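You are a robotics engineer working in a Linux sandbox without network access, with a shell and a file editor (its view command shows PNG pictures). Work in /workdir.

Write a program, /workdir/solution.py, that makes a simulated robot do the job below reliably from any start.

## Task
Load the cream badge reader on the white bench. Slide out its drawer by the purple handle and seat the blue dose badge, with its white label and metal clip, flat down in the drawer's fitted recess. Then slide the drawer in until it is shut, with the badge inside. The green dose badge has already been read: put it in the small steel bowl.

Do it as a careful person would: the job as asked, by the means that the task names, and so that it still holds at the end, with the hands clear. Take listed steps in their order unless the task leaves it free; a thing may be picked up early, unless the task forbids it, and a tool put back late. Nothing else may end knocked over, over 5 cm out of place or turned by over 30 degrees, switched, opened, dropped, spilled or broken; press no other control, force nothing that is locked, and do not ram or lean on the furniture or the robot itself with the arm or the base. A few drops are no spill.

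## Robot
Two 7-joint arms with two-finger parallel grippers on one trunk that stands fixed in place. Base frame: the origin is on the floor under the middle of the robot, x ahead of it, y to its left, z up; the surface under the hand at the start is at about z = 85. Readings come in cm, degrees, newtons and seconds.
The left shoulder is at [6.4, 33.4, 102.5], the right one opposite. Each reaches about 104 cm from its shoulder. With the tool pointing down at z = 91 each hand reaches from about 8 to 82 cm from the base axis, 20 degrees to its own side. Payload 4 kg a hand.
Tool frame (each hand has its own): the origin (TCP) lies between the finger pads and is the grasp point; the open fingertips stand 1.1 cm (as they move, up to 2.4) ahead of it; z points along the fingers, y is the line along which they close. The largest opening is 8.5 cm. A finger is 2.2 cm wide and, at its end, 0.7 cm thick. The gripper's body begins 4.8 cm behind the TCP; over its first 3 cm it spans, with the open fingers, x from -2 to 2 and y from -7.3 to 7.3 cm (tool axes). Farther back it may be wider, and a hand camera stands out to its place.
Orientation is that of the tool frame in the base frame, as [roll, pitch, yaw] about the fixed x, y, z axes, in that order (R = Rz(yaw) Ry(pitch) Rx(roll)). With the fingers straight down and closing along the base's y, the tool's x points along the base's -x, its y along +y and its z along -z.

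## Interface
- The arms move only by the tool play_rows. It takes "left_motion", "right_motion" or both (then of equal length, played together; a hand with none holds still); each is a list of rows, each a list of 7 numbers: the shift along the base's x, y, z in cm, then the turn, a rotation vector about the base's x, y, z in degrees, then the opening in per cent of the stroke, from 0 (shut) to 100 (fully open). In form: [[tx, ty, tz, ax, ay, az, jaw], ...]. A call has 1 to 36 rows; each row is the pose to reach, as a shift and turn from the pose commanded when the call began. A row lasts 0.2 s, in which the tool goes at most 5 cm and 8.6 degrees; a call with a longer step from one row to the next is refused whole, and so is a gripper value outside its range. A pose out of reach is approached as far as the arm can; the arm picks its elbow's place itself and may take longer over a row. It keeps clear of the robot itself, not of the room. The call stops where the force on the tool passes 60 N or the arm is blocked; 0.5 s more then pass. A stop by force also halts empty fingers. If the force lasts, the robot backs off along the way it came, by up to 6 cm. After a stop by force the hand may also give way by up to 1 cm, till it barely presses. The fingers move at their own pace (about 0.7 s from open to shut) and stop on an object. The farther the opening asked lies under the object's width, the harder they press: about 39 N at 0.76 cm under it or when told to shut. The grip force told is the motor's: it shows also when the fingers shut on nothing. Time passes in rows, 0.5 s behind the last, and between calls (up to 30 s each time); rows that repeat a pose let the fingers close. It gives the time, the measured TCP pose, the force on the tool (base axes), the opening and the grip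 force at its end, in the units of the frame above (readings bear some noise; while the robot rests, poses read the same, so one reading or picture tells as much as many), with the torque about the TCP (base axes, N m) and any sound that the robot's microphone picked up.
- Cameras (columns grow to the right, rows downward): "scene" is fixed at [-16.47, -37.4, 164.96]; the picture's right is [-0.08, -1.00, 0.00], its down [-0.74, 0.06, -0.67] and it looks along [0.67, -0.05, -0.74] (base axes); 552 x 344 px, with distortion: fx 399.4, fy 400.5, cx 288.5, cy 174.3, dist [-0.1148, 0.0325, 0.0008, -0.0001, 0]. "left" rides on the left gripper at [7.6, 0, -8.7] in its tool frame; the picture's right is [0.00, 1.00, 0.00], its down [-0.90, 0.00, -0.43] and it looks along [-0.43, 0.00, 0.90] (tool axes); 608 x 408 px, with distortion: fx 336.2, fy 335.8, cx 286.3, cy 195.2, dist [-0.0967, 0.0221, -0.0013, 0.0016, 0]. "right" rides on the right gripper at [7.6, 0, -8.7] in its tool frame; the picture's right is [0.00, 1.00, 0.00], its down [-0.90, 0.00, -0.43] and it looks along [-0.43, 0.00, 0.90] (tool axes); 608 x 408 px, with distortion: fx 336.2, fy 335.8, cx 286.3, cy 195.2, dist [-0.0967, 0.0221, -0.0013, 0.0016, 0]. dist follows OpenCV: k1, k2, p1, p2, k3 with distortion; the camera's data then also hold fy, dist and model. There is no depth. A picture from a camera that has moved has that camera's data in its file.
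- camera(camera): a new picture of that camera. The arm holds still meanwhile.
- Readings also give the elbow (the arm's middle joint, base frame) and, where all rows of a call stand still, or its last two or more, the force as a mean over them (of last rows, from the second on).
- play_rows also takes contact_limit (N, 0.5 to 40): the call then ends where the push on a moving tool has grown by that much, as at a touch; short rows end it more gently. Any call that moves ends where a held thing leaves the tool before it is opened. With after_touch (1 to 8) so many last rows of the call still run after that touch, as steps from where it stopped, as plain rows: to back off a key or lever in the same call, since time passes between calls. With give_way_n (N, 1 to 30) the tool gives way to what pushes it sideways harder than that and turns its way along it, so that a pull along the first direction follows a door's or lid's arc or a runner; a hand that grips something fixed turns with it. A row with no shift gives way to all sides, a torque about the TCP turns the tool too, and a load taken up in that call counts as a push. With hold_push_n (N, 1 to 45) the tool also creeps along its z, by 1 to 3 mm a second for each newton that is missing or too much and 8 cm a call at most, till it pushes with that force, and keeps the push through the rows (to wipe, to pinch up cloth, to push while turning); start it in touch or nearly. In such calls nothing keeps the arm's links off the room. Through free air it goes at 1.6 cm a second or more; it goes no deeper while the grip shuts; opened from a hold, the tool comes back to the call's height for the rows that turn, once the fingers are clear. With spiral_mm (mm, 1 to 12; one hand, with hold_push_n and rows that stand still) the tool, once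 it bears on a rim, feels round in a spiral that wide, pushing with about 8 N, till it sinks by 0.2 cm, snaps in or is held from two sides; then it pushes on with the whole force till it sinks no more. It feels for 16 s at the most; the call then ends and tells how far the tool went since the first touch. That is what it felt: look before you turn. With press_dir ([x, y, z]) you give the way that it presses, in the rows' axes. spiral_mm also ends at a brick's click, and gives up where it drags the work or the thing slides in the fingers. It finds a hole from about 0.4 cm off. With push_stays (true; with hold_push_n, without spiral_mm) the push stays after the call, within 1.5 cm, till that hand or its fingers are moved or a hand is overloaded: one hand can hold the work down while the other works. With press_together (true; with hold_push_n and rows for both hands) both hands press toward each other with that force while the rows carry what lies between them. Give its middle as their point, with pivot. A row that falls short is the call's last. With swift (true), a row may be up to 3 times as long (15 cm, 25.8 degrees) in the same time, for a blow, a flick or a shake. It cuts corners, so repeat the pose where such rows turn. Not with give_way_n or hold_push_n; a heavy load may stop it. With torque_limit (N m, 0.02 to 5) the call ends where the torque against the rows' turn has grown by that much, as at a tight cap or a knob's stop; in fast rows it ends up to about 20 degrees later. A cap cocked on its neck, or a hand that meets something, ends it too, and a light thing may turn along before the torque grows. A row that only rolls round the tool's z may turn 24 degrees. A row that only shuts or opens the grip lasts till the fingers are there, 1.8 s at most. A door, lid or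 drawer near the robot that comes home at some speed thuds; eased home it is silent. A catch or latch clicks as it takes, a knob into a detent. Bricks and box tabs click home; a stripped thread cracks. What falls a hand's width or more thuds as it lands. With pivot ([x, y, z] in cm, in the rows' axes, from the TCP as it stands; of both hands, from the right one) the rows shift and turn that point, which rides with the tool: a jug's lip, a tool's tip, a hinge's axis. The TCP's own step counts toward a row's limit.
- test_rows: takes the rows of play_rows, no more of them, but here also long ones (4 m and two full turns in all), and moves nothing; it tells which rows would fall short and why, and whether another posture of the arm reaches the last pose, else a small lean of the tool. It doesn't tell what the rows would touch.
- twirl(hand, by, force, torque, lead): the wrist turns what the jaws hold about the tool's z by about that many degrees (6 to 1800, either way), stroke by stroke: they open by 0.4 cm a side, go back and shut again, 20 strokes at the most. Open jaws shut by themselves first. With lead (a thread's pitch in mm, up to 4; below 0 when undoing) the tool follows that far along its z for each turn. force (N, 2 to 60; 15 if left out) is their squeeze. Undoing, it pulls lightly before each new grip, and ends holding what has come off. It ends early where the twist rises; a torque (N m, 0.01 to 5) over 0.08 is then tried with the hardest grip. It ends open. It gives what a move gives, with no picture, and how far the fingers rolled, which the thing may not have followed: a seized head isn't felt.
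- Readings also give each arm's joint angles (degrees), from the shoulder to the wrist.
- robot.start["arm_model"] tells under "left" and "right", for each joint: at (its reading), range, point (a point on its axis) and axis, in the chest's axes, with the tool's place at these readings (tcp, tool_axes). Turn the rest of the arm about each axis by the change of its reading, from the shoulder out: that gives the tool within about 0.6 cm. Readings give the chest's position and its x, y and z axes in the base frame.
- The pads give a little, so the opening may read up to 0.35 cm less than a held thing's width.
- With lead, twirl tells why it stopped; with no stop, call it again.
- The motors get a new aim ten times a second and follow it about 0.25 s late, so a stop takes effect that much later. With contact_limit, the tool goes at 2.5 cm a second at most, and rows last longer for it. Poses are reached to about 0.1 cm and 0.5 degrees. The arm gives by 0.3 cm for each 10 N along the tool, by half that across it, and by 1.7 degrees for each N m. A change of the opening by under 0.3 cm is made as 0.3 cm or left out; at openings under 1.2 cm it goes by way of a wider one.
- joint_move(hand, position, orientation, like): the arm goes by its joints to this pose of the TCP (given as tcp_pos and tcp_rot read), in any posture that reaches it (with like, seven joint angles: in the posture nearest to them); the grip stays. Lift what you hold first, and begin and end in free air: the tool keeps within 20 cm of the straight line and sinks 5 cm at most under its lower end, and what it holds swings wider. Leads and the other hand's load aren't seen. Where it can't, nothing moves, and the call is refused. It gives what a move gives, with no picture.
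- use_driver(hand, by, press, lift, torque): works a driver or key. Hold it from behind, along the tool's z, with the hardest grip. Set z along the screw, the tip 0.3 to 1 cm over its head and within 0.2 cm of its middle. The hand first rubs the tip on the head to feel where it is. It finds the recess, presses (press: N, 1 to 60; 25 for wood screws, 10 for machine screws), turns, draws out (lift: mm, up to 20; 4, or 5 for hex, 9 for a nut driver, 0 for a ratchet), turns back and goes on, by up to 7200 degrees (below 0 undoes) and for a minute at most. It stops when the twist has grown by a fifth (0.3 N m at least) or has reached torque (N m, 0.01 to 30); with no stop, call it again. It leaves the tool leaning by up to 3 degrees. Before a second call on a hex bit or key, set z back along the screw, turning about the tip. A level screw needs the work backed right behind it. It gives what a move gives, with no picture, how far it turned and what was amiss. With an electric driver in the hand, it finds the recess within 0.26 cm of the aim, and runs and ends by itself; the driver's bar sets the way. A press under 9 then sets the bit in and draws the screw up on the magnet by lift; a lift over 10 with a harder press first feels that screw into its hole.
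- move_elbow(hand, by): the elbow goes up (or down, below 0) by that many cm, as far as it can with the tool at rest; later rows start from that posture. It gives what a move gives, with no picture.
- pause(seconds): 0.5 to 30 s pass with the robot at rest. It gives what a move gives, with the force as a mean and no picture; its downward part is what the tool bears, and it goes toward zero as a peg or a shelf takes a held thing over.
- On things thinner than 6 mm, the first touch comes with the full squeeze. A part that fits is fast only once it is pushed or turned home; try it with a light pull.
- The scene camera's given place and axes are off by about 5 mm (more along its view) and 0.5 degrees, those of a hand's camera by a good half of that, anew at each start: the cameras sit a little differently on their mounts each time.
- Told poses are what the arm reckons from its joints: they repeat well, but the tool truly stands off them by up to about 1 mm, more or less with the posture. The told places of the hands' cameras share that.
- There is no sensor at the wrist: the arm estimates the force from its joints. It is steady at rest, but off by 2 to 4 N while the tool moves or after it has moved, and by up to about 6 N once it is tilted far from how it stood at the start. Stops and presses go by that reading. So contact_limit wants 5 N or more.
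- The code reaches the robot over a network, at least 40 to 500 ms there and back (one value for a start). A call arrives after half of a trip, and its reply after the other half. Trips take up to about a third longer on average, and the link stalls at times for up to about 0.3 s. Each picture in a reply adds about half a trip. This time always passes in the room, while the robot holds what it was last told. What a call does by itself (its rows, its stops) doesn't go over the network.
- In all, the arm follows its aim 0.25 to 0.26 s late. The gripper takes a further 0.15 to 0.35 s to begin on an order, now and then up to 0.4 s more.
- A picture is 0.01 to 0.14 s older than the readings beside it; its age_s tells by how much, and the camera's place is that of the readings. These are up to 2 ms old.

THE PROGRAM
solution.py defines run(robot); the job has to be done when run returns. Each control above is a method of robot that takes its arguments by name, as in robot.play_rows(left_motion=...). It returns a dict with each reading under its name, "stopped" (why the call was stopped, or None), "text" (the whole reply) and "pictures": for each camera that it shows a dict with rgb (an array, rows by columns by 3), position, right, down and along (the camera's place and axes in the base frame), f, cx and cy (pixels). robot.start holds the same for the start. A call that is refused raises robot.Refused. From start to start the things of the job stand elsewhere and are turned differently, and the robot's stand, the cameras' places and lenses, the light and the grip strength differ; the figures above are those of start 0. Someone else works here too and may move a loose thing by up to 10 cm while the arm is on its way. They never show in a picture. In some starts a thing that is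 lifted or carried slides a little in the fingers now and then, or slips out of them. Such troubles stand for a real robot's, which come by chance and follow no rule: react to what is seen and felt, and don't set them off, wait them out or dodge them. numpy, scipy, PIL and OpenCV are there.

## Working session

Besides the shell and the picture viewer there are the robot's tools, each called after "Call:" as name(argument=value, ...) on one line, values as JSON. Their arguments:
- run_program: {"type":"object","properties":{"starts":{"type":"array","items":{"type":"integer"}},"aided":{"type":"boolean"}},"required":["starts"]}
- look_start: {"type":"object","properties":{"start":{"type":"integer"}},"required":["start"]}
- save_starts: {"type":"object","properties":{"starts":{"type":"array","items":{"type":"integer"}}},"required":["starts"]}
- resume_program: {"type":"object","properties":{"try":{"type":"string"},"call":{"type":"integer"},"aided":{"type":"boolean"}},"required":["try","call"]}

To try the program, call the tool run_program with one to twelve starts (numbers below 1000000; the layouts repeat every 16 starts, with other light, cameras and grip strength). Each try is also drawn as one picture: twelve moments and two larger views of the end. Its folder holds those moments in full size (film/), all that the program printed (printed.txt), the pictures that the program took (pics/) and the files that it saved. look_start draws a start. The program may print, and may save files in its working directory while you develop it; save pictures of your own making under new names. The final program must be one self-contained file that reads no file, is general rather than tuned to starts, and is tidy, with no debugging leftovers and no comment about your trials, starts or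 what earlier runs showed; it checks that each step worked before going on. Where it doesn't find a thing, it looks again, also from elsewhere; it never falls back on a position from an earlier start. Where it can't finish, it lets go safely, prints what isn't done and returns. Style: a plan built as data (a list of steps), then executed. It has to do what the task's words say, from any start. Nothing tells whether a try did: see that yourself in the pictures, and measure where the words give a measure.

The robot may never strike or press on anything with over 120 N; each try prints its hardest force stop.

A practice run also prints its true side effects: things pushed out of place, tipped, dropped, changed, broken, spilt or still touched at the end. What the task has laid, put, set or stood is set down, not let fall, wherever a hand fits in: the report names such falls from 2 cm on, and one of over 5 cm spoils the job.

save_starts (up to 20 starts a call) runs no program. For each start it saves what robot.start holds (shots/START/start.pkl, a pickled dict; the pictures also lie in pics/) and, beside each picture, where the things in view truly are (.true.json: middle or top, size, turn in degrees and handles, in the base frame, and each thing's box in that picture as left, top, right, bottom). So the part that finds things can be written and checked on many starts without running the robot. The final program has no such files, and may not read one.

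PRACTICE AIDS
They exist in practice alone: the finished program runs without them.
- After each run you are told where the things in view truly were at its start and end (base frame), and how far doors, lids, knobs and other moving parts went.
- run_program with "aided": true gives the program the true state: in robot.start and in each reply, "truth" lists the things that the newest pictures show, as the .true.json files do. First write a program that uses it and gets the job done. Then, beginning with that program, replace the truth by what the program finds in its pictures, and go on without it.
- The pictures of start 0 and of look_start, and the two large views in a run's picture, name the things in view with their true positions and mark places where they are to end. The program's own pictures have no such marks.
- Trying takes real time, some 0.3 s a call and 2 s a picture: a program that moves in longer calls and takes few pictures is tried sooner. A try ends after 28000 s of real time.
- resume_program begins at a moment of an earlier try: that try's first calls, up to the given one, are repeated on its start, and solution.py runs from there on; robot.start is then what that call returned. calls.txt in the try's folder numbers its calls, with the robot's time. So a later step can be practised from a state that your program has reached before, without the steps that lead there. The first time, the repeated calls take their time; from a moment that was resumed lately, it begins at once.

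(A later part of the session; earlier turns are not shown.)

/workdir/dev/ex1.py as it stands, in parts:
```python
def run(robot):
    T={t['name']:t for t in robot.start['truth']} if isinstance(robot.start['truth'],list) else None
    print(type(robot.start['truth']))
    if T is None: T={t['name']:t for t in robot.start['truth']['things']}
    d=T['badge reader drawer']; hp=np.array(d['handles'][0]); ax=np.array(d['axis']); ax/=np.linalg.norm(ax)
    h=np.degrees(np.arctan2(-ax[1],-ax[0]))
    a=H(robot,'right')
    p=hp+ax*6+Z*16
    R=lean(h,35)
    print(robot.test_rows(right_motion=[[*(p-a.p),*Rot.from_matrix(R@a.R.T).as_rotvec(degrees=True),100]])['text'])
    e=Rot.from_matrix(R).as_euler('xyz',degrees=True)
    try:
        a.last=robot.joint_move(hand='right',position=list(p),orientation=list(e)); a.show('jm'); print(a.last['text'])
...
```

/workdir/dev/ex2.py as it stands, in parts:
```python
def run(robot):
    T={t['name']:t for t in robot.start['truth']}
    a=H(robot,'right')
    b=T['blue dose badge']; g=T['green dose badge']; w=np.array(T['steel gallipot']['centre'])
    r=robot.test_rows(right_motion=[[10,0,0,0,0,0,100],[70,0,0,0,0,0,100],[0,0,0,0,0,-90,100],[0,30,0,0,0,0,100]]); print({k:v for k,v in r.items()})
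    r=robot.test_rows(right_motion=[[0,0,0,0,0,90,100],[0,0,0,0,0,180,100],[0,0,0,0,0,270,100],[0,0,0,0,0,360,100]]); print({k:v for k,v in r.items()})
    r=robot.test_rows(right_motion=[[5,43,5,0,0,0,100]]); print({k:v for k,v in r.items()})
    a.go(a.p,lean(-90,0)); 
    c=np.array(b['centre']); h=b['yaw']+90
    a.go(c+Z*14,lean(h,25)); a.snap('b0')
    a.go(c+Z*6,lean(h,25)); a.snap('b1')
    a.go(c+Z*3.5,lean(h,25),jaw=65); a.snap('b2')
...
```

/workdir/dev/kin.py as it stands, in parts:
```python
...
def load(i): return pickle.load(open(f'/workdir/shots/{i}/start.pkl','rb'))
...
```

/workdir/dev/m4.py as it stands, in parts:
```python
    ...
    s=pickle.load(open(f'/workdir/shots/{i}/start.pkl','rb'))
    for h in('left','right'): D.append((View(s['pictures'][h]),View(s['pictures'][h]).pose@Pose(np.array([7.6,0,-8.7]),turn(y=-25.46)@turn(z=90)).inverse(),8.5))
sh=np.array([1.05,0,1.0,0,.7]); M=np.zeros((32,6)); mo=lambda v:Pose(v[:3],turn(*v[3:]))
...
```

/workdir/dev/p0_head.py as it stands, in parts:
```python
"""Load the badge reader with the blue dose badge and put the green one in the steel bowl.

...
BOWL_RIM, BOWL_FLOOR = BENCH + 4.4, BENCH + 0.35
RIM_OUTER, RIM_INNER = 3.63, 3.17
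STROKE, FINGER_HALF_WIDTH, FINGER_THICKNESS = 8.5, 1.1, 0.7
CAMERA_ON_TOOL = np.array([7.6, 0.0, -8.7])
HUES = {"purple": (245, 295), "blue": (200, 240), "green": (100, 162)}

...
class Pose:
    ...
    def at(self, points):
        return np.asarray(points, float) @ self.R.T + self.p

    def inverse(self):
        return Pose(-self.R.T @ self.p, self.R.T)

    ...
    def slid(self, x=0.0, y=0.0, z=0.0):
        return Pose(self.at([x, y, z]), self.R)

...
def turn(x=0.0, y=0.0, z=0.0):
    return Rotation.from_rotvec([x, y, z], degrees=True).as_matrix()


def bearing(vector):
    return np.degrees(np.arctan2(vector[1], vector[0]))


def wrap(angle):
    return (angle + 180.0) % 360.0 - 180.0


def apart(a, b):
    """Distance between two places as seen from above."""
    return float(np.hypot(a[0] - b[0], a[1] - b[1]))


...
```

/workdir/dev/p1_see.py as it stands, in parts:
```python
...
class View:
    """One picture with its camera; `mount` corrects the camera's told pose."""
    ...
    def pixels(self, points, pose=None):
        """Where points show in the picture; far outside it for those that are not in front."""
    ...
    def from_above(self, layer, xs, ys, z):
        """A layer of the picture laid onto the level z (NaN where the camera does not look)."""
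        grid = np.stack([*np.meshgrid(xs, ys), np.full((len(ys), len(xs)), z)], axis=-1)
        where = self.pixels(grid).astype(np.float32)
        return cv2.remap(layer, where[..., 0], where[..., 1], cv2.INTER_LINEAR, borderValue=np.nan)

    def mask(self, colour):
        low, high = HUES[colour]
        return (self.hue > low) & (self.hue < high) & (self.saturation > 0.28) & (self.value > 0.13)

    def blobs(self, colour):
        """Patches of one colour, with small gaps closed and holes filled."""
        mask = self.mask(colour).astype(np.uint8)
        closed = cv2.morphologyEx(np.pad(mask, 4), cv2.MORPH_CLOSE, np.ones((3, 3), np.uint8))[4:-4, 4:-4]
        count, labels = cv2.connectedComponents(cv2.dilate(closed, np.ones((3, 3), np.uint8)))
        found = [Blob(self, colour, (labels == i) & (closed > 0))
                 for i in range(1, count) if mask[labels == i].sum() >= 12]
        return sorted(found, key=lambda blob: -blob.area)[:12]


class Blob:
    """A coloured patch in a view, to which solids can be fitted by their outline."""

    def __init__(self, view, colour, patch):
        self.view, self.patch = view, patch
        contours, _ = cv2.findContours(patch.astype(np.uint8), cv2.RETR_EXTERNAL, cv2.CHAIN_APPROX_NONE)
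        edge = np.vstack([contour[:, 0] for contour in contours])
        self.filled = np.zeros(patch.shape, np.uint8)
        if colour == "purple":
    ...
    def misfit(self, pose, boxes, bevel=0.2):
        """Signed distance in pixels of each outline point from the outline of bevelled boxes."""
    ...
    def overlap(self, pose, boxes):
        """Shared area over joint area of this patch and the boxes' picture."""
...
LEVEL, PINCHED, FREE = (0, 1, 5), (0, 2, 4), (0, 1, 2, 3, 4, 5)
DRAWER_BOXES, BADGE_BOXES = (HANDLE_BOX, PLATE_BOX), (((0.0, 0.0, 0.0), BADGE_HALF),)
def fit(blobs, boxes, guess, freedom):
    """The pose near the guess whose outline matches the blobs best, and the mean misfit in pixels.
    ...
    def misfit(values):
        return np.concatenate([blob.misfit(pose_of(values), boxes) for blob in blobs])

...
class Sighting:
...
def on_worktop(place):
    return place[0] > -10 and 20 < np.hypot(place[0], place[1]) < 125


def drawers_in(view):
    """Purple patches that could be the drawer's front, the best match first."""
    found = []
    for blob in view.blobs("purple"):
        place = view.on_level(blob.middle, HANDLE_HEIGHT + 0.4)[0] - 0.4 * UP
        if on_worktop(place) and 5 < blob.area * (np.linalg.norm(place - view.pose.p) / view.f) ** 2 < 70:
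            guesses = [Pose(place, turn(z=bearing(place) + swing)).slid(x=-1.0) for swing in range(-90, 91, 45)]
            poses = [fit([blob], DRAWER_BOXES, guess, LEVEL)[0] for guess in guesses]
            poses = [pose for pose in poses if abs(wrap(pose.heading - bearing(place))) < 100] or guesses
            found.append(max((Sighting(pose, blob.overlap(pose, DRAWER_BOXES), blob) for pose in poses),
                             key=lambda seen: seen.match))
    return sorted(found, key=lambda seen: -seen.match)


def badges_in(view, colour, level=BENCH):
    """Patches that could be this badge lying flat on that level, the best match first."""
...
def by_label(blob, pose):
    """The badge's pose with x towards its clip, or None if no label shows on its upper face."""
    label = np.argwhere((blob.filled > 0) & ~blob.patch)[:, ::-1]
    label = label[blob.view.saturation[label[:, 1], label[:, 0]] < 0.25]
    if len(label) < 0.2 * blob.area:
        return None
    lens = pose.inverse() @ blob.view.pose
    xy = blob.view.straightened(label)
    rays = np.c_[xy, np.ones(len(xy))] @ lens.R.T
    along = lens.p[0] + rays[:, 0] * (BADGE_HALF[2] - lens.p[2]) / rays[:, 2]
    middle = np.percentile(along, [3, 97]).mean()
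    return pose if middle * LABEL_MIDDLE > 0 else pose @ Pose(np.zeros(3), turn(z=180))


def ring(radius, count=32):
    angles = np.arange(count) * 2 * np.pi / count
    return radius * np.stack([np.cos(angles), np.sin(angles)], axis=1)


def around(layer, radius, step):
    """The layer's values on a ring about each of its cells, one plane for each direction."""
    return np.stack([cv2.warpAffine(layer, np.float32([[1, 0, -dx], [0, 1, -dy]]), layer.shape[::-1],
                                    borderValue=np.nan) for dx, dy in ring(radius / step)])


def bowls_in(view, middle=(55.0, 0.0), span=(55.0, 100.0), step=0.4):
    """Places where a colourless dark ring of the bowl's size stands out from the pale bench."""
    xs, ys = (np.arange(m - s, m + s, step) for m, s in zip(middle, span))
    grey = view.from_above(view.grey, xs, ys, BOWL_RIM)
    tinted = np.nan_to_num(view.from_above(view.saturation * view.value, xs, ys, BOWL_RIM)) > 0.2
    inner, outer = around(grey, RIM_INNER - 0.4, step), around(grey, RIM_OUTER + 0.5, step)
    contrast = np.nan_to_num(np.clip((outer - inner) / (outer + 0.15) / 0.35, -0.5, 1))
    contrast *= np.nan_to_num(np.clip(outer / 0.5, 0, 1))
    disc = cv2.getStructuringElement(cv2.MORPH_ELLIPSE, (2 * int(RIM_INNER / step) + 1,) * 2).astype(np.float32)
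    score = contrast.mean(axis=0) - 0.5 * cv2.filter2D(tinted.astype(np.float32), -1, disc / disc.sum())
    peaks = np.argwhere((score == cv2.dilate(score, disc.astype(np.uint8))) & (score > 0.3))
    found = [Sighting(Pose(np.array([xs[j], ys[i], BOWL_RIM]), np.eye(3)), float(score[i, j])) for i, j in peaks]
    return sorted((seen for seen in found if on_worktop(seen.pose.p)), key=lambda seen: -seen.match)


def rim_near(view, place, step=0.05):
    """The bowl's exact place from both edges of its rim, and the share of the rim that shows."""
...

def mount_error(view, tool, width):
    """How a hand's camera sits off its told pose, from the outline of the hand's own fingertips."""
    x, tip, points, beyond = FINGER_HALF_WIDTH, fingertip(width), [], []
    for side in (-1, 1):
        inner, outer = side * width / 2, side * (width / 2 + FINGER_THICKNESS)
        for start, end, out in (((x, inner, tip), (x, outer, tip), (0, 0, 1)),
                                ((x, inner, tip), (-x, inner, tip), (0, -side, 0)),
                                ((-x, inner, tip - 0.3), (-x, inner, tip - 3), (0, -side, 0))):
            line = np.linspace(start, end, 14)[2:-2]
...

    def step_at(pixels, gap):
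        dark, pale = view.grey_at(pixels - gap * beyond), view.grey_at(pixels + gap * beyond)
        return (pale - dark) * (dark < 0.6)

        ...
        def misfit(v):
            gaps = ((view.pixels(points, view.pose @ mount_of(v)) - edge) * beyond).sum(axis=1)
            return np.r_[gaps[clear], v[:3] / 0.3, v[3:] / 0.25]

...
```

```bash
cd /workdir; python3 - <<'EOF'
s=open('dev/p1_see.py').read()
a=s.index('def mount_error'); b=s.index('    def step_at')
s=s[:a]+'''def mount_error(view, tool):
    """How a hand's camera sits off its told pose, from the outline of its own wide open fingers.

    Also gives the share of that outline which was found.
    """
    points, beyond = [], []
    for side in (np.array([1, 1, 1]), np.array([1, -1, 1])):
        for start, end, outwards in FINGER_OUTLINE * side:
            points.append(tool.at(np.linspace(start, end, 8)))
            first, last, outside = view.pixels(tool.at([start, end, start + outwards]))
            normal = np.array([first[1] - last[1], last[0] - first[0]]) / np.linalg.norm(last - first)
            beyond.append(np.tile(normal * np.sign(normal @ (outside - first)), (8, 1)))
    points, beyond = np.vstack(points), np.vstack(beyond)

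'''+s[b:]
s=s.replace("return np.r_[gaps[clear], v[:3] / 0.3, v[3:] / 0.25]","return np.r_[gaps[clear], v[:3] / 0.5, v[3:] / 0.35]")
open('dev/p1_see.py','w').write(s)
s=open('dev/p0_head.py').read()
s=s.replace('''CAMERA_ON_TOOL = np.array([7.6, 0.0, -8.7])
''','''# Edges of an open finger pad as its camera sees them, in the tool frame: (from, to, outward direction).
FINGER_OUTLINE = np.array([((0.92, 4.4, 1.1), (0.92, 4.86, 1.1), (0, 0, 1)),
                           ((0.7, 4.25, 1.22), (-0.5, 4.25, 1.22), (0, -1, 0)),
                           ((-1.12, 4.25, 0.4), (-1.12, 4.25, -2.1), (0, -1, 0)),
                           ((0.92, 5.01, 0.8), (0.92, 5.01, 0.3), (0, 1, 0))])
''')
open('dev/p0_head.py','w').write(s)
EOF
cat > dev/common.py <<'EOF'
import sys,pickle,json,time,glob
exec(open('/workdir/dev/p0_head.py').read()+open('/workdir/dev/p1_see.py').read())
np.set_printoptions(precision=2,suppress=True,linewidth=200)
def tool(r,h): return Pose(np.array(r[h+'_tcp_pos']),Rotation.from_euler('xyz',r[h+'_tcp_rot'],degrees=True).as_matrix())
def rv(R): return Rotation.from_matrix(R).as_rotvec(degrees=True)
def start(i): return pickle.load(open(f'/workdir/shots/{i}/start.pkl','rb'))
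def truth(i):
    T={}
    for c in ('scene','left','right'):
        for t in json.load(open(f'/workdir/shots/{i}/pics/000_{c}.true.json'))['things']: T.setdefault(t['name'],t)
    return T
def pic(f):
    p=json.load(open(f[:-4]+'.json')); p['rgb']=cv2.imread(f)[:,:,::-1].copy(); return p
def lens(i,h):
    s=start(i); return tool(s,h).inverse()@View(s['pictures'][h]).pose
EOF
cat > dev/t_cal.py <<'EOF'
exec(open('/workdir/dev/common.py').read())
A=[]
for i in range(16):
    s=start(i)
    for h in('left','right'):
        m,q=mount_error(View(s['pictures'][h]),tool(s,h)); A.append(np.r_[m.p,rv(m.R),q])
print(np.mean(A,0),np.std(A,0),np.array(A)[:,-1])
L=lens(0,'right')
for f in ['002_start0/v0','002_start0/v1','002_start0/v2','002_start0/v9','003_start0/b0','003_start0/b1','003_start0/w0']:
    s=pickle.load(open(f'/workdir/runs/{f}.pkl','rb')); v=View(s['pictures']['right'])
    m,q=mount_error(v,v.pose@L.inverse()); print(f,m.p,rv(m.R),round(q,2))
    if f.endswith('v1'): M=m
# drawer dims
B=[]
for n in (0,1,2,3,4,5,7,8,9,10,11,12):
    s=pickle.load(open(f'/workdir/runs/002_start0/v{n}.pkl','rb')); v=View(s['pictures']['right'],M)
    d=[t for t in s['truth'] if t['name']=='badge reader drawer'][0]
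    P=Pose(np.array([47.7,-83.4,88.6]),turn(z=-42.5)).slid(x=-d['now'])
    b=max(v.blobs('purple'),key=lambda b:b.overlap(P,DRAWER_BOXES)); 
    if n not in(5,10+1): B.append((b,P,n))
def boxes(x): return (((x[0],0,x[1]),x[2:5]),((x[5],0,x[6]),x[7:10]))
x0=np.r_[0,0,1.2,1.4,.6,1.8,.3,.5,4.2,1.8,0,0]
def res(x): return np.concatenate([b.misfit(P.slid(y=x[10])@Pose(np.zeros(3),turn(z=x[11])),boxes(x)) for b,P,n in B])
r=least_squares(res,x0,loss='soft_l1'); print(r.x,np.abs(res(r.x)).mean())
for b,P,n in B:
    p,e=fit([b],boxes(r.x),P,LEVEL); print(n,(P.inverse()@p).p,round(p.heading,2),round(e,2),round(b.overlap(p,boxes(r.x)),2))
for f in ['b0','b1','b2','b3','g1','w1']:
    s=pickle.load(open(f'/workdir/runs/003_start0/{f}.pkl','rb')); v=View(s['pictures']['right'],M)
    for c in('blue','green'):
        for k in badges_in(v,c)[:1]:
            p=by_label(k.blob,k.pose); fr,e=fit([k.blob],BADGE_BOXES,k.pose,FREE)
            print(f,c,round(k.match,2),k.pose.p,None if p is None else (p.slid(x=.52).p,round(p.heading,1)),'free',fr.p,round(fr.tilt,1),round(e,2))
for f in ['w0','w1','w2','w2b','w3','g1']:
    s=pickle.load(open(f'/workdir/runs/003_start0/{f}.pkl','rb')); v=View(s['pictures']['right'],M)
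    t=time.time(); k=bowls_in(v); r=rim_near(v,k[0].pose.p) if k else None; print(f,[(x.pose.p[:2],round(x.match,2)) for x in k[:3]],r and (r.pose.p,r.match),time.time()-t)
EOF
python3 dev/t_cal.py
cat > dev/t_det.py <<'EOF'
exec(open('/workdir/dev/common.py').read())
for i in map(int,sys.argv[1:]):
    s=start(i);T=truth(i); v=View(s['pictures']['scene']); t=time.time()
    d=T['badge reader drawer']; o=f'{i} '
    def rep(L,p): return ' '.join(f'{apart(k.pose.p,p):.1f}/{k.match:.2f}' for k in L[:3])
    L=drawers_in(v); o+='D '+rep(L,d['handles'][0])+(f' yaw {wrap(L[0].pose.heading-bearing(-np.array(d["axis"]))):.0f}' if L else '')
    for c in('blue','green'): o+=f' | {c} '+rep(badges_in(v,c),T[c+' dose badge']['centre'])
    o+=' | bowl '+rep(bowls_in(v),T['steel gallipot']['centre'])
    print(o,f'{time.time()-t:.1f}s')
EOF
python3 dev/t_det.py $(seq 0 15)
```

```text
[-0.08 -0.04  0.02 -0.02  0.05  0.03  0.86] [0.18 0.21 0.24 0.13 0.23 0.25 0.17] [1.   0.89 1.   0.61 0.94 0.98 1.   0.81 0.86 0.95 0.59 0.52 0.69 0.89 0.98 0.98 0.84 0.55 1.   0.58 0.98 0.98 0.75 0.95 0.97 1.   0.98 0.59 1.   1.   0.52 0.98]
002_start0/v0 [0.2  0.07 0.35] [ 0.01  0.2  -0.26] 1.0
002_start0/v1 [0.22 0.05 0.36] [-0.08  0.11 -0.23] 1.0
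002_start0/v2 [ 0.11 -0.09 -0.28] [-0.26 -0.35 -0.1 ] 0.64
002_start0/v9 [0.2  0.06 0.38] [-0.01  0.2  -0.27] 1.0
003_start0/b0 [0.26 0.   0.37] [-0.28 -0.08 -0.27] 0.95
003_start0/b1 [0.18 0.06 0.36] [ 0.01  0.23 -0.34] 1.0
003_start0/w0 [0.23 0.05 0.36] [-0.03  0.06 -0.18] 0.94
[ 0.18 -0.02  1.05  1.36  0.54  1.96  0.09  0.42  4.13  1.97 -0.01 -0.16] 1.127236728767843
0 [0.16 0.02 0.  ] -42.87 0.5 0.94
1 [-0.01  0.    0.  ] -42.72 0.4 0.97
2 [-0.05 -0.01  0.  ] -42.83 0.37 0.98
3 [-0.01  0.08  0.  ] -42.81 0.61 0.97
4 [-0.01 -0.    0.  ] -42.67 0.45 0.96
7 [ 0.01 -0.04  0.  ] -42.8 1.15 0.94
8 [ 0.02 -0.01  0.  ] -42.57 0.51 0.96
9 [ 0.01 -0.    0.  ] -42.67 2.08 0.85
10 [ 0.01 -0.01  0.  ] -42.64 3.06 0.85
12 [ 0.04 -0.02  0.  ] -42.44 0.55 0.97
b0 blue 0.99 [ 41.31 -58.2   85.45] (array([ 41.54, -58.66,  85.45]), np.float64(-63.8)) free [ 41.29 -58.15  85.16] 1.3 0.18
b0 green 0.97 [ 38.62 -48.13  85.45] (array([ 38.51, -47.62,  85.45]), np.float64(102.4)) free [ 38.56 -47.93  85.04] 0.4 0.33
b1 blue 0.98 [ 41.26 -58.18  85.45] (array([ 41.48, -58.64,  85.45]), np.float64(-64.2)) free [ 41.23 -58.12  85.23] 1.8 0.32
b2 blue 0.97 [ 41.21 -58.14  85.45] (array([ 41.44, -58.61,  85.45]), np.float64(-63.7)) free [ 41.19 -58.11  85.12] 0.2 0.15
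b3 blue 0.98 [ 41.24 -58.08  85.45] (array([ 41.47, -58.55,  85.45]), np.float64(-63.8)) free [ 41.26 -58.07  85.35] 5.2 0.34
g1 blue 0.97 [ 41.19 -58.09  85.45] (array([ 41.42, -58.56,  85.45]), np.float64(-63.9)) free [ 41.2  -58.14  85.33] 1.8 0.31
g1 green 0.98 [ 38.51 -48.14  85.45] (array([ 38.62, -48.65,  85.45]), np.float64(-77.5)) free [ 38.49 -48.02  85.11] 1.8 0.29
w1 blue 0.97 [ 41.2  -58.21  85.45] (array([ 41.43, -58.68,  85.45]), np.float64(-63.7)) free [ 41.28 -58.21  85.32] 2.0 0.34
w1 green 0.93 [ 38.51 -48.17  85.45] (array([ 38.39, -47.67,  85.45]), np.float64(103.5)) free [ 38.73 -47.93  85.  ] 0.7 0.59
w0 [(array([ 27.2, -58.4]), 0.67), (array([ 35.2, -46. ]), 0.6), (array([ 15.2, -58. ]), 0.5)] (array([ 27.45, -57.3 ,  89.4 ]), 1.0) 0.26624178886413574
w1 [(array([ 28. , -57.2]), 0.75), (array([ 34.8, -50.4]), 0.44), (array([ 21.2, -51.2]), 0.36)] (array([ 27.45, -57.35,  89.4 ]), 1.0) 0.1548311710357666
w2 [(array([ 27.6, -58.4]), 0.79), (array([ 31.2, -46.4]), 0.44), (array([ 23.6, -50.8]), 0.41)] (array([ 27.4, -57.5,  89.4]), 0.96875) 0.17030119895935059
w2b [(array([ 27.2, -56.8]), 0.62), (array([ 29.2, -34. ]), 0.58), (array([  7.2, -46.8]), 0.54)] (array([ 27.35, -57.4 ,  89.4 ]), 0.625) 0.15298128128051758
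w3 [(array([ 27.6, -56.4]), 0.97), (array([ 38.8, -54.8]), 0.4), (array([ 21.6, -48.4]), 0.34)] (array([ 27.45, -57.1 ,  89.4 ]), 1.0) 0.15596532821655273
g1 [(array([ 29.6, -56.8]), 0.57), (array([ 34. , -47.6]), 0.36), (array([ 30.8, -49.2]), 0.33)] (array([ 29.25, -56.6 ,  89.4 ]), 0.5625) 0.15988874435424805
0 D 0.6/0.87 18.3/0.20 yaw -0 | blue 0.6/0.90 46.3/0.63 | green 0.7/0.91 53.0/0.34 | bowl 0.8/0.69 51.6/0.62 92.2/0.58 0.3s
1 D 0.9/0.90 20.7/0.28 yaw -2 | blue 0.4/0.94 | green 4.2/0.24 4.0/0.23 | bowl 1.4/0.92 6.0/0.81 27.2/0.78 0.4s
2 D 0.3/0.87 17.2/0.28 yaw -2 | blue 2.6/0.40 0.5/0.35 | green 0.4/0.57 46.4/0.27 | bowl 0.4/0.90 7.8/0.82 19.8/0.79 0.5s
3 D 1.7/0.58 yaw 12 | blue  | green 54.9/0.45 | bowl 38.8/0.81 1.7/0.80 50.6/0.79 0.3s
4 D 1.4/0.76 yaw 2 | blue 1.4/0.27 40.9/0.27 | green 0.9/0.79 55.7/0.53 | bowl 0.9/0.98 73.7/0.85 38.3/0.64 0.3s
5 D 1.1/0.72 yaw 2 | blue 0.4/0.85 30.9/0.35 | green 1.4/0.56 53.9/0.32 | bowl 3.1/0.71 0.2/0.70 30.4/0.68 0.3s
6 D 0.7/0.81 yaw 3 | blue 1.1/0.42 39.8/0.30 | green 49.8/0.57 0.8/0.34 | bowl 1.1/0.94 26.7/0.66 34.9/0.61 0.2s
7 D 0.6/0.74 yaw 3 | blue 1.5/0.46 35.2/0.22 | green 0.7/0.71 50.9/0.52 | bowl 0.9/0.73 45.6/0.67 58.5/0.66 0.3s
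8 D 1.6/0.80 16.5/0.43 yaw -1 | blue 1.2/0.83 | green 1.8/0.45 | bowl 4.9/0.83 2.4/0.80 28.6/0.79 0.4s
9 D 0.9/0.72 yaw 2 | blue 24.6/0.36 3.7/0.24 4.5/0.19 | green 1.7/0.50 44.8/0.38 | bowl 0.9/0.95 97.1/0.83 84.2/0.63 0.3s
10 D 1.1/0.86 15.4/0.46 yaw -1 | blue 1.1/0.63 61.5/0.14 | green 1.3/0.79 | bowl 32.2/0.79 43.9/0.78 0.8/0.75 0.3s
11 D 0.9/0.76 yaw 2 | blue 1.1/0.30 39.6/0.29 | green 0.5/0.83 55.7/0.43 | bowl 1.6/0.86 82.2/0.80 60.1/0.76 0.3s
12 D 0.8/0.83 15.0/0.45 yaw -2 | blue 1.4/0.88 | green  | bowl 45.0/0.78 32.4/0.78 31.3/0.72 0.4s
13 D 0.2/0.81 yaw -1 | blue 30.3/0.39 1.0/0.19 | green 44.2/0.19 48.5/0.18 0.6/0.15 | bowl 44.7/0.81 38.3/0.78 20.2/0.78 0.4s
14 D 0.5/0.86 15.3/0.24 yaw -1 | blue 0.1/0.91 | green 47.3/0.22 3.6/0.15 | bowl 27.4/0.81 36.7/0.80 33.0/0.77 0.4s
15 D 0.5/0.83 18.1/0.32 yaw 1 | blue 0.5/0.87 31.8/0.34 | green 1.3/0.55 47.6/0.48 | bowl 0.4/0.90 71.0/0.74 39.6/0.69 0.3s
```

```bash
cd /workdir; cat > dev/m5.py <<'EOF'
exec(open('/workdir/dev/common.py').read())
rows=[]
for name,R in(('blue dose badge',16),('green dose badge',16),('steel gallipot',24)):
  ims=[]
  for i in range(16):
    s=start(i);T=truth(i); v=View(s['pictures']['scene']); x,y=v.pixels(np.array(T[name]['centre'])).astype(int)
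    im=np.pad(s['pictures']['scene']['rgb'][:,:,::-1],((R,R),(R,R),(0,0)))[y:y+2*R,x:x+2*R]
    ims.append(cv2.resize(im,(144,144),interpolation=cv2.INTER_NEAREST))
    if 'badge' in name:
        sl=np.s_[y-R:y+R,x-R:x+R]; c=(v.saturation*v.value)[sl]; k=c>np.percentile(c,96)
        print(name[:5],i,np.percentile(v.hue[sl][k],[10,50,90]),np.percentile(v.saturation[sl][k],[10,90]),np.percentile(c[k],[10,90]),np.percentile(c,50).round(3))
  rows+=[np.hstack(ims[:8]),np.hstack(ims[8:])]
cv2.imwrite('/workdir/view/a.png',np.vstack(rows))
EOF
python3 dev/m5.py
```

```text
blue  0 [214.51 215.16 215.86] [0.51 0.66] [0.37 0.48] 0.039
blue  1 [217.46 218.17 218.67] [0.52 0.59] [0.31 0.35] 0.022
blue  2 [217.03 218.06 219.35] [0.48 0.57] [0.34 0.42] 0.02
blue  3 [220.19 220.95 223.37] [0.11 0.34] [0.08 0.2 ] 0.021
blue  4 [216.55 217.08 218.34] [0.36 0.63] [0.29 0.49] 0.007
blue  5 [218.18 218.67 219.48] [0.44 0.61] [0.32 0.44] 0.008
blue  6 [216.62 217.76 219.02] [0.41 0.63] [0.29 0.46] 0.013
blue  7 [217.41 218.27 219.32] [0.34 0.55] [0.24 0.37] 0.007
blue  8 [217.3  219.27 220.29] [0.39 0.45] [0.29 0.34] 0.023
blue  9 [218.69 219.39 220.15] [0.41 0.57] [0.3  0.42] 0.008
blue  10 [218.29 219.01 219.36] [0.45 0.48] [0.33 0.37] 0.015
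blue  11 [217.12 218.   218.85] [0.41 0.62] [0.33 0.45] 0.009
blue  12 [220.43 221.55 222.19] [0.41 0.42] [0.36 0.4 ] 0.014
blue  13 [214.63 215.9  216.93] [0.39 0.57] [0.19 0.28] 0.028
blue  14 [217.56 218.44 218.82] [0.49 0.54] [0.37 0.44] 0.013
blue  15 [216.88 217.36 217.89] [0.57 0.67] [0.42 0.55] 0.02
green 0 [136.88 137.94 138.67] [0.45 0.6 ] [0.34 0.45] 0.048
green 1 [137.45 138.11 138.54] [0.4  0.45] [0.27 0.3 ] 0.023
green 2 [135.24 136.2  137.62] [0.41 0.5 ] [0.26 0.33] 0.02
green 3 [126.32 128.98 131.94] [0.13 0.23] [0.11 0.16] 0.027
green 4 [137.32 138.88 140.36] [0.35 0.56] [0.26 0.39] 0.008
green 5 [137.16 139.04 140.08] [0.42 0.56] [0.27 0.36] 0.013
green 6 [137.69 216.42 219.46] [0.32 0.46] [0.22 0.29] 0.014
green 7 [134.01 137.37 219.69] [0.28 0.47] [0.18 0.25] 0.009
green 8 [134.2  135.66 137.77] [0.29 0.36] [0.2  0.24] 0.028
green 9 [137.96 139.64 140.86] [0.35 0.57] [0.25 0.36] 0.01
green 10 [138.74 140.09 142.33] [0.34 0.43] [0.2  0.24] 0.018
green 11 [139.42 140.92 141.93] [0.43 0.61] [0.25 0.33] 0.012
green 12 [137.11 137.89 138.76] [0.26 0.3 ] [0.23 0.27] 0.023
green 13 [132.13 137.19 139.31] [0.25 0.47] [0.18 0.32] 0.045
green 14 [134.5  136.44 138.01] [0.29 0.37] [0.18 0.23] 0.014
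green 15 [140.11 141.05 141.8 ] [0.51 0.59] [0.31 0.37] 0.02
```

View /workdir/view/a.png

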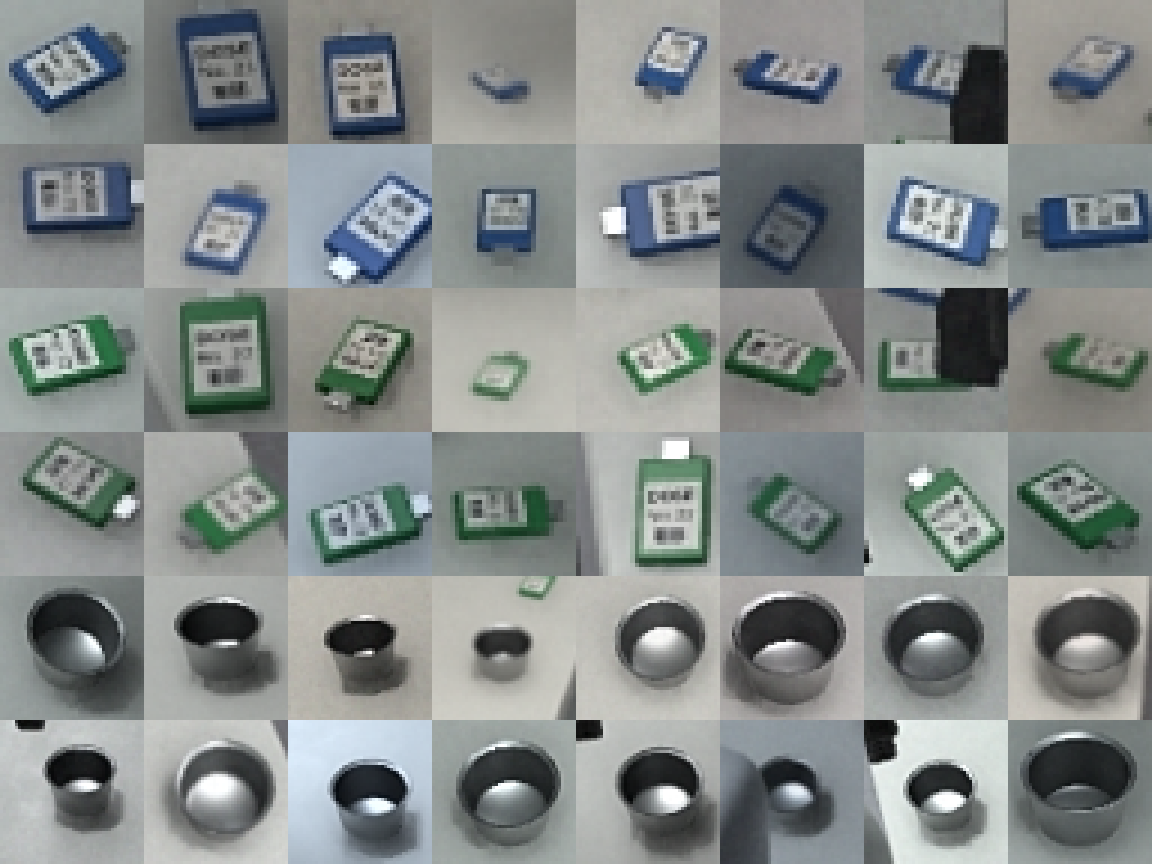

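```bash
cd /workdir; python3 - <<'EOF'
s=open('dev/p1_see.py').read()
a=s.index('    def mask(self'); b=s.index('class Blob')
s=s[:a]+'''    def blobs(self, colour):
        """Patches of one colour. Sheen and blur wash colours out, so several strengths are tried."""
        low, high = HUES[colour]
        tinted = (self.hue > low) & (self.hue < high) & (self.saturation * self.value > 0.055)
        square, found = np.ones((3, 3), np.uint8), []
        for strength in (0.28, 0.18, 0.1):
            mask = np.pad(tinted & (self.saturation > strength), 2).astype(np.uint8)
            mask = cv2.morphologyEx(mask, cv2.MORPH_CLOSE, square)[2:-2, 2:-2]
            count, labels = cv2.connectedComponents(cv2.dilate(mask, square))
            sizes = np.bincount(labels[mask > 0], minlength=count)
            found += [Blob(self, colour, (labels == i) & (mask > 0)) for i in np.argsort(-sizes)[:12] if sizes[i] >= 10]
        return found


'''+s[b:]
s=s.replace('''def drawers_in(view):''','''def best_first(sightings, spacing=3.0):
    """The sightings by their match, with only the best one for each place."""
    kept = []
    for seen in sorted(sightings, key=lambda seen: -seen.match):
        if all(apart(seen.pose.p, other.pose.p) > spacing for other in kept):
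            kept.append(seen)
    return kept


def drawers_in(view):''')
s=s.replace("    return sorted(found, key=lambda seen: -seen.match)","    return best_first(found)")
s=s.replace("    label = label[blob.view.saturation[label[:, 1], label[:, 0]] < 0.25]\n","")
a=s.index('def bowls_in'); b=s.index('def mount_error')
s=s[:a]+'''def bowls_in(view):
    """Places where a colourless dark cup of the bowl's size stands out from the pale bench."""
    step = 0.4
    xs, ys = np.arange(-5, 115, step), np.arange(-110, 110, step)
    grey = view.from_above(view.grey, xs, ys, BOWL_RIM)
    inner, outer = around(grey, RIM_INNER - 0.4, step), around(grey, RIM_OUTER + 0.5, step)
    contrast = np.clip((outer - inner) / (outer + 0.15) / 0.35, -0.5, 1) * np.clip(outer / 0.5, 0, 1)
    score = np.nan_to_num(contrast).mean(axis=0)
    peaks = np.argwhere((score == cv2.dilate(score, np.ones((11, 11), np.uint8))) & (score > 0.3))
    places = [np.array([xs[j], ys[i], BOWL_RIM]) for i, j in sorted(peaks, key=lambda at: -score[tuple(at)])]
    places = [place for place in places if on_worktop(place) and bowl_likeness(view, place) > 0.05][:8]
    rims = [rim_near(view, place).pose for place in places]
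    return best_first([Sighting(rim, bowl_likeness(view, rim.p)) for rim in rims])


def bowl_likeness(view, place):
    """Near 1 where the inner wall is dark, the floor bright and clear bench lies all round."""
    def sample(radii, z):
        points = np.vstack([np.c_[place[:2] + ring(radius), np.full(32, z)] for radius in radii])
        at = view.pixels(points)
        shown = np.all((at > 0) & (at < view.size - 1), axis=1)
        x, y = np.int32(at[shown]).T
        return points[shown], view.grey[y, x], (view.saturation * view.value)[y, x] > 0.2

    _, outside, tinted_outside = sample((4.3, 5.2, 6.5), BOWL_RIM)
    points, inside, tinted = sample((0.8, 1.5, 2.1, 2.7), BOWL_RIM)
    if len(outside) < 48 or len(inside) < 96:
        return 0.0
    bench = np.percentile(outside, 65)
    rays = points - view.pose.p
    from_axis = np.linalg.norm((points + rays * (BOWL_FLOOR - BOWL_RIM) / rays[:, 2:] - place)[:, :2], axis=1)
    wall, floor = inside[from_axis > 3.0], inside[from_axis < 2.3]
    dark = (wall < 0.66 * bench).mean() if len(wall) >= 4 else 0.0
    bright = (floor > 0.45 * bench).mean() if len(floor) >= 12 else 0.9
    clear = ((outside > 0.55 * bench) & ~tinted_outside).mean()
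    return float(dark * bright * clear ** 2 * (1 - tinted.mean()) ** 2 * np.clip(bench / 0.6, 0, 1))


def rim_near(view, place, step=0.06):
    """The bowl's exact place from both edges of its rim, and the share of the rim that shows."""
    xs, ys = (np.arange(-6, 6, step) + value for value in place[:2])
    grey = view.from_above(view.grey, xs, ys, BOWL_RIM)
    edges = np.abs([np.nan_to_num(around(grey, radius + 0.08, step) - around(grey, radius - 0.08, step))
                    for radius in (RIM_INNER, RIM_OUTER)])
    score = np.sqrt(np.minimum(edges, 0.2)).mean(axis=(0, 1))
    score[np.hypot(*np.meshgrid(xs - place[0], ys - place[1])) > 2.0] = 0
    i, j = np.unravel_index(cv2.GaussianBlur(score, (0, 0), 1).argmax(), score.shape)
    shown = (edges[:, :, i, j].max(axis=0) > 0.04).mean()
    return Sighting(Pose(np.array([xs[j], ys[i], BOWL_RIM]), np.eye(3)), float(shown))


'''+s[b:]
open('dev/p1_see.py','w').write(s)
s=open('dev/p0_head.py').read()
s=s.replace('HUES = {"purple": (245, 295), "blue": (200, 240), "green": (100, 162)}','HUES = {"purple": (248, 292), "blue": (204, 234), "green": (112, 158)}')
open('dev/p0_head.py','w').write(s)
s=open('dev/t_cal.py').read()
s=s.replace("if n not in(5,10+1)","if n not in(5,9,10,11)").replace("bowls_in(v); r=","bowls_in(v); r=")
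s=s.replace("b=max(v.blobs('purple'),key=lambda b:b.overlap(P,DRAWER_BOXES))","b=max(v.blobs('purple')[:2],key=lambda b:b.overlap(P,DRAWER_BOXES)); print(np.percentile(v.hue[b.patch],[2,50,98]))")
open('dev/t_cal.py','w').write(s)
EOF
python3 dev/t_cal.py | tail -n +9; python3 dev/t_det.py $(seq 0 15)
```

```text
[260.45 263.26 265.17]
[260.74 263.1  265.3 ]
[260.48 262.02 263.9 ]
[261.64 263.4  265.71]
[258.35 261.73 263.7 ]
[252.71 259.49 261.34]
[259.59 262.81 264.05]
[259.82 262.87 264.17]
[259.51 262.4  264.96]
[258.21 261.7  264.42]
[258.88 261.36 263.99]
[258.88 262.63 263.95]
[ 0.04  0.08  0.96  1.37  0.61  1.96  0.04  0.5   4.16  1.93 -0.02 -0.16] 0.6195174653410183
0 [0.13 0.02 0.  ] -42.55 0.67 0.94
1 [-0.02 -0.    0.  ] -42.61 0.27 0.98
2 [ 0.01 -0.01  0.  ] -42.9 0.27 0.99
3 [-0.    0.02  0.  ] -42.73 0.55 0.97
4 [-0.02 -0.01  0.  ] -42.73 0.36 0.97
7 [-0.01 -0.04  0.  ] -42.66 0.48 0.96
8 [ 0.01 -0.01  0.  ] -42.63 0.36 0.97
12 [ 0.03 -0.02  0.  ] -42.56 0.48 0.97
b0 blue 0.99 [ 41.31 -58.2   85.45] (array([ 41.54, -58.66,  85.45]), np.float64(-63.8)) free [ 41.29 -58.15  85.16] 1.3 0.18
b0 green 0.97 [ 38.63 -48.17  85.45] (array([ 38.52, -47.66,  85.45]), np.float64(102.6)) free [ 38.65 -48.23  85.57] 1.3 0.34
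b1 blue 0.98 [ 41.26 -58.18  85.45] (array([ 41.48, -58.64,  85.45]), np.float64(-64.2)) free [ 41.23 -58.12  85.23] 1.8 0.32
b2 blue 0.97 [ 41.21 -58.14  85.45] (array([ 41.44, -58.61,  85.45]), np.float64(-63.7)) free [ 41.19 -58.11  85.12] 0.2 0.15
b3 blue 0.98 [ 41.24 -58.08  85.45] (array([ 41.47, -58.55,  85.45]), np.float64(-63.8)) free [ 41.26 -58.07  85.35] 5.2 0.34
g1 blue 0.97 [ 41.19 -58.09  85.45] (array([ 41.42, -58.56,  85.45]), np.float64(-63.9)) free [ 41.2  -58.14  85.33] 1.8 0.31
g1 green 0.98 [ 38.51 -48.14  85.45] (array([ 38.62, -48.65,  85.45]), np.float64(-77.5)) free [ 38.49 -48.02  85.11] 1.8 0.29
w1 blue 0.97 [ 41.2  -58.21  85.45] (array([ 41.43, -58.68,  85.45]), np.float64(-63.7)) free [ 41.28 -58.21  85.32] 2.0 0.34
w1 green 0.96 [ 38.54 -48.18  85.45] (array([ 38.43, -47.68,  85.45]), np.float64(102.2)) free [ 38.46 -48.25  85.56] 2.2 0.66
w0 [(array([ 27.44, -57.32]), 0.72), (array([ 11.46, -60.18]), 0.06), (array([ 41.46, -58.42]), 0.0)] (array([ 27.44, -57.32,  89.4 ]), 1.0) 0.35370326042175293
w1 [(array([ 27.44, -57.36]), 0.48), (array([ 15.84, -58.66]), 0.11), (array([ 34.9 , -51.16]), 0.08)] (array([ 27.44, -57.36,  89.4 ]), 1.0) 0.2964136600494385
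w2 [(array([ 27.44, -57.5 ]), 0.38), (array([ 21.46, -55.66]), 0.33), (array([ 23.64, -51.92]), 0.23)] (array([ 27.44, -57.5 ,  89.4 ]), 1.0) 0.3749735355377197
w2b [(array([  9. , -37.6]), 0.39), (array([ 21.8 , -53.62]), 0.31), (array([ 27.36, -57.4 ]), 0.29)] (array([  9. , -37.6,  89.4]), 0.28125) 0.43042898178100586
w3 [(array([ 27.46, -57.06]), 1.0), (array([ 21.62, -48.1 ]), 0.08), (array([ 37.78, -54.18]), 0.07)] (array([ 27.46, -57.06,  89.4 ]), 1.0) 0.23628592491149902
g1 [(array([ 42.08, -45.72]), 0.24), (array([ 36.78, -49.78]), 0.23), (array([ 46.1 , -45.76]), 0.11)] (array([ 41.72, -46.02,  89.4 ]), 0.5) 0.3125333786010742
0 D 0.8/0.92 20.3/0.43 yaw -1 | blue 0.6/0.95 46.0/0.73 | green 0.8/0.96 53.8/0.48 | bowl 0.5/0.59 56.6/0.54 52.1/0.28 1.0s
1 D 0.9/0.90 21.2/0.48 yaw -2 | blue 0.4/0.94 | green 0.5/0.94 61.1/0.36 4.2/0.24 | bowl 0.8/0.66 5.5/0.60 27.4/0.51 1.2s
2 D 0.4/0.91 18.0/0.45 yaw -0 | blue 0.7/0.96 2.6/0.40 | green 0.3/0.95 38.5/0.35 45.8/0.31 | bowl 7.2/0.64 0.9/0.63 19.7/0.50 1.4s
3 D 2.3/0.83 17.0/0.35 yaw 0 | blue 2.7/0.56 28.7/0.38 | green 2.0/0.79 54.7/0.55 38.9/0.38 | bowl 1.8/0.88 39.0/0.56 41.2/0.36 0.9s
4 D 1.2/0.91 15.8/0.44 yaw -2 | blue 1.8/0.89 41.8/0.56 1.4/0.27 | green 0.9/0.93 55.9/0.62 | bowl 1.0/1.00 73.9/0.72 69.5/0.41 1.0s
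5 D 1.1/0.90 16.9/0.49 yaw -1 | blue 0.3/0.91 30.0/0.59 28.9/0.10 | green 1.1/0.95 54.3/0.38 | bowl 0.5/0.83 107.0/0.39 75.8/0.31 1.2s
6 D 0.9/0.90 16.5/0.47 yaw -1 | blue 1.4/0.64 38.5/0.58 36.1/0.57 | green 49.9/0.63 1.0/0.58 47.1/0.44 | bowl 0.2/0.98 53.7/0.41 22.0/0.33 1.7s
7 D 0.5/0.86 20.0/0.45 yaw -2 | blue 1.0/0.79 36.9/0.45 | green 0.8/0.91 50.6/0.58 38.7/0.46 | bowl 0.3/0.68 78.1/0.51 57.6/0.48 1.6s
8 D 1.5/0.92 16.8/0.46 yaw -0 | blue 1.4/0.97 | green 1.7/0.93 54.5/0.48 | bowl 1.5/0.64 39.8/0.51 28.9/0.50 1.6s
9 D 1.1/0.87 10.6/0.48 yaw -1 | blue 1.0/0.93 24.8/0.58 3.7/0.24 | green 1.0/0.95 44.7/0.46 | bowl 0.4/0.92 97.0/0.63 84.4/0.38 1.1s
10 D 1.1/0.93 15.6/0.48 yaw 1 | blue 1.1/0.98 64.9/0.45 61.5/0.14 | green 1.2/0.94 48.2/0.24 | bowl 1.4/0.64 32.1/0.53 44.1/0.48 1.2s
11 D 1.1/0.94 15.9/0.48 yaw -1 | blue 0.1/0.92 41.4/0.55 30.6/0.33 | green 0.6/0.91 56.0/0.52 41.2/0.29 | bowl 0.5/0.98 60.2/0.64 80.3/0.59 1.5s
12 D 0.8/0.92 15.2/0.49 yaw 0 | blue 1.5/0.95 73.8/0.15 | green 1.1/0.97 | bowl 31.6/0.61 32.4/0.44 44.7/0.42 1.2s
13 D 0.1/0.91 15.7/0.45 yaw -0 | blue 0.9/0.95 81.0/0.71 30.2/0.58 | green 0.4/0.92 50.1/0.33 44.6/0.33 | bowl 77.6/0.83 44.7/0.45 48.4/0.42 1.2s
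14 D 0.6/0.91 15.1/0.45 yaw -0 | blue 0.1/0.94 | green 1.0/0.94 49.5/0.47 143.3/0.38 | bowl 1.0/0.68 65.5/0.67 34.1/0.58 1.1s
15 D 0.5/0.89 18.9/0.49 yaw -0 | blue 0.4/0.94 33.3/0.51 44.9/0.14 | green 0.5/0.95 47.3/0.51 | bowl 0.4/0.90 68.2/0.53 30.5/0.49 1.2s
```

```bash
cd /workdir; sed -i 's/^HANDLE_BOX = .*/HANDLE_BOX = ((0.3, 0.0, 0.05), (1.25, 1.38, 0.6))/; s/^PLATE_BOX = .*/PLATE_BOX = ((1.96, 0.0, 0.04), (0.5, 4.17, 1.93))/' dev/p0_head.py
cat > dev/m6.py <<'EOF'
src=open('/workdir/dev/common.py').read()
exec(src.replace("open('/workdir/dev/p1_see.py').read()","open('/workdir/dev/p1_see.py').read().replace('    return float(dark','    global DBG; DBG=(dark,bright,clear,tinted.mean(),bench)\\n    return float(dark')"))
ims=[]
for i in range(16):
    s=start(i);T=truth(i); v=View(s['pictures']['scene']); L=bowls_in(v); p=T['steel gallipot']['centre']
    good=[k for k in L if apart(k.pose.p,p)<3][:1]; bad=[k for k in L if apart(k.pose.p,p)>=3][:2]
    R=30
    for k in (good or [None])+(bad+[None,None])[:2]:
        if k is None: ims.append(np.zeros((140,140,3),np.uint8)); continue
        bowl_likeness(v,k.pose.p); x,y=v.pixels(k.pose.p).astype(int)
        im=cv2.resize(np.pad(s['pictures']['scene']['rgb'][:,:,::-1],((R,R),(R,R),(0,0)))[y:y+2*R,x:x+2*R],(140,140))
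        cv2.putText(im,f'{i} {k.match:.2f} r{rim_near(v,k.pose.p).match:.2f}',(2,12),0,.45,(0,0,255),1)
        cv2.putText(im,' '.join(f'{int(100*d)}' for d in DBG),(2,135),0,.42,(0,255,255),1); ims.append(im)
while len(ims)%9: ims.append(ims[0]*0)
cv2.imwrite('/workdir/view/a.png',np.vstack([np.hstack(ims[i:i+9]) for i in range(0,len(ims),9)]))
EOF
python3 dev/m6.py
```

```text
(no output)
```

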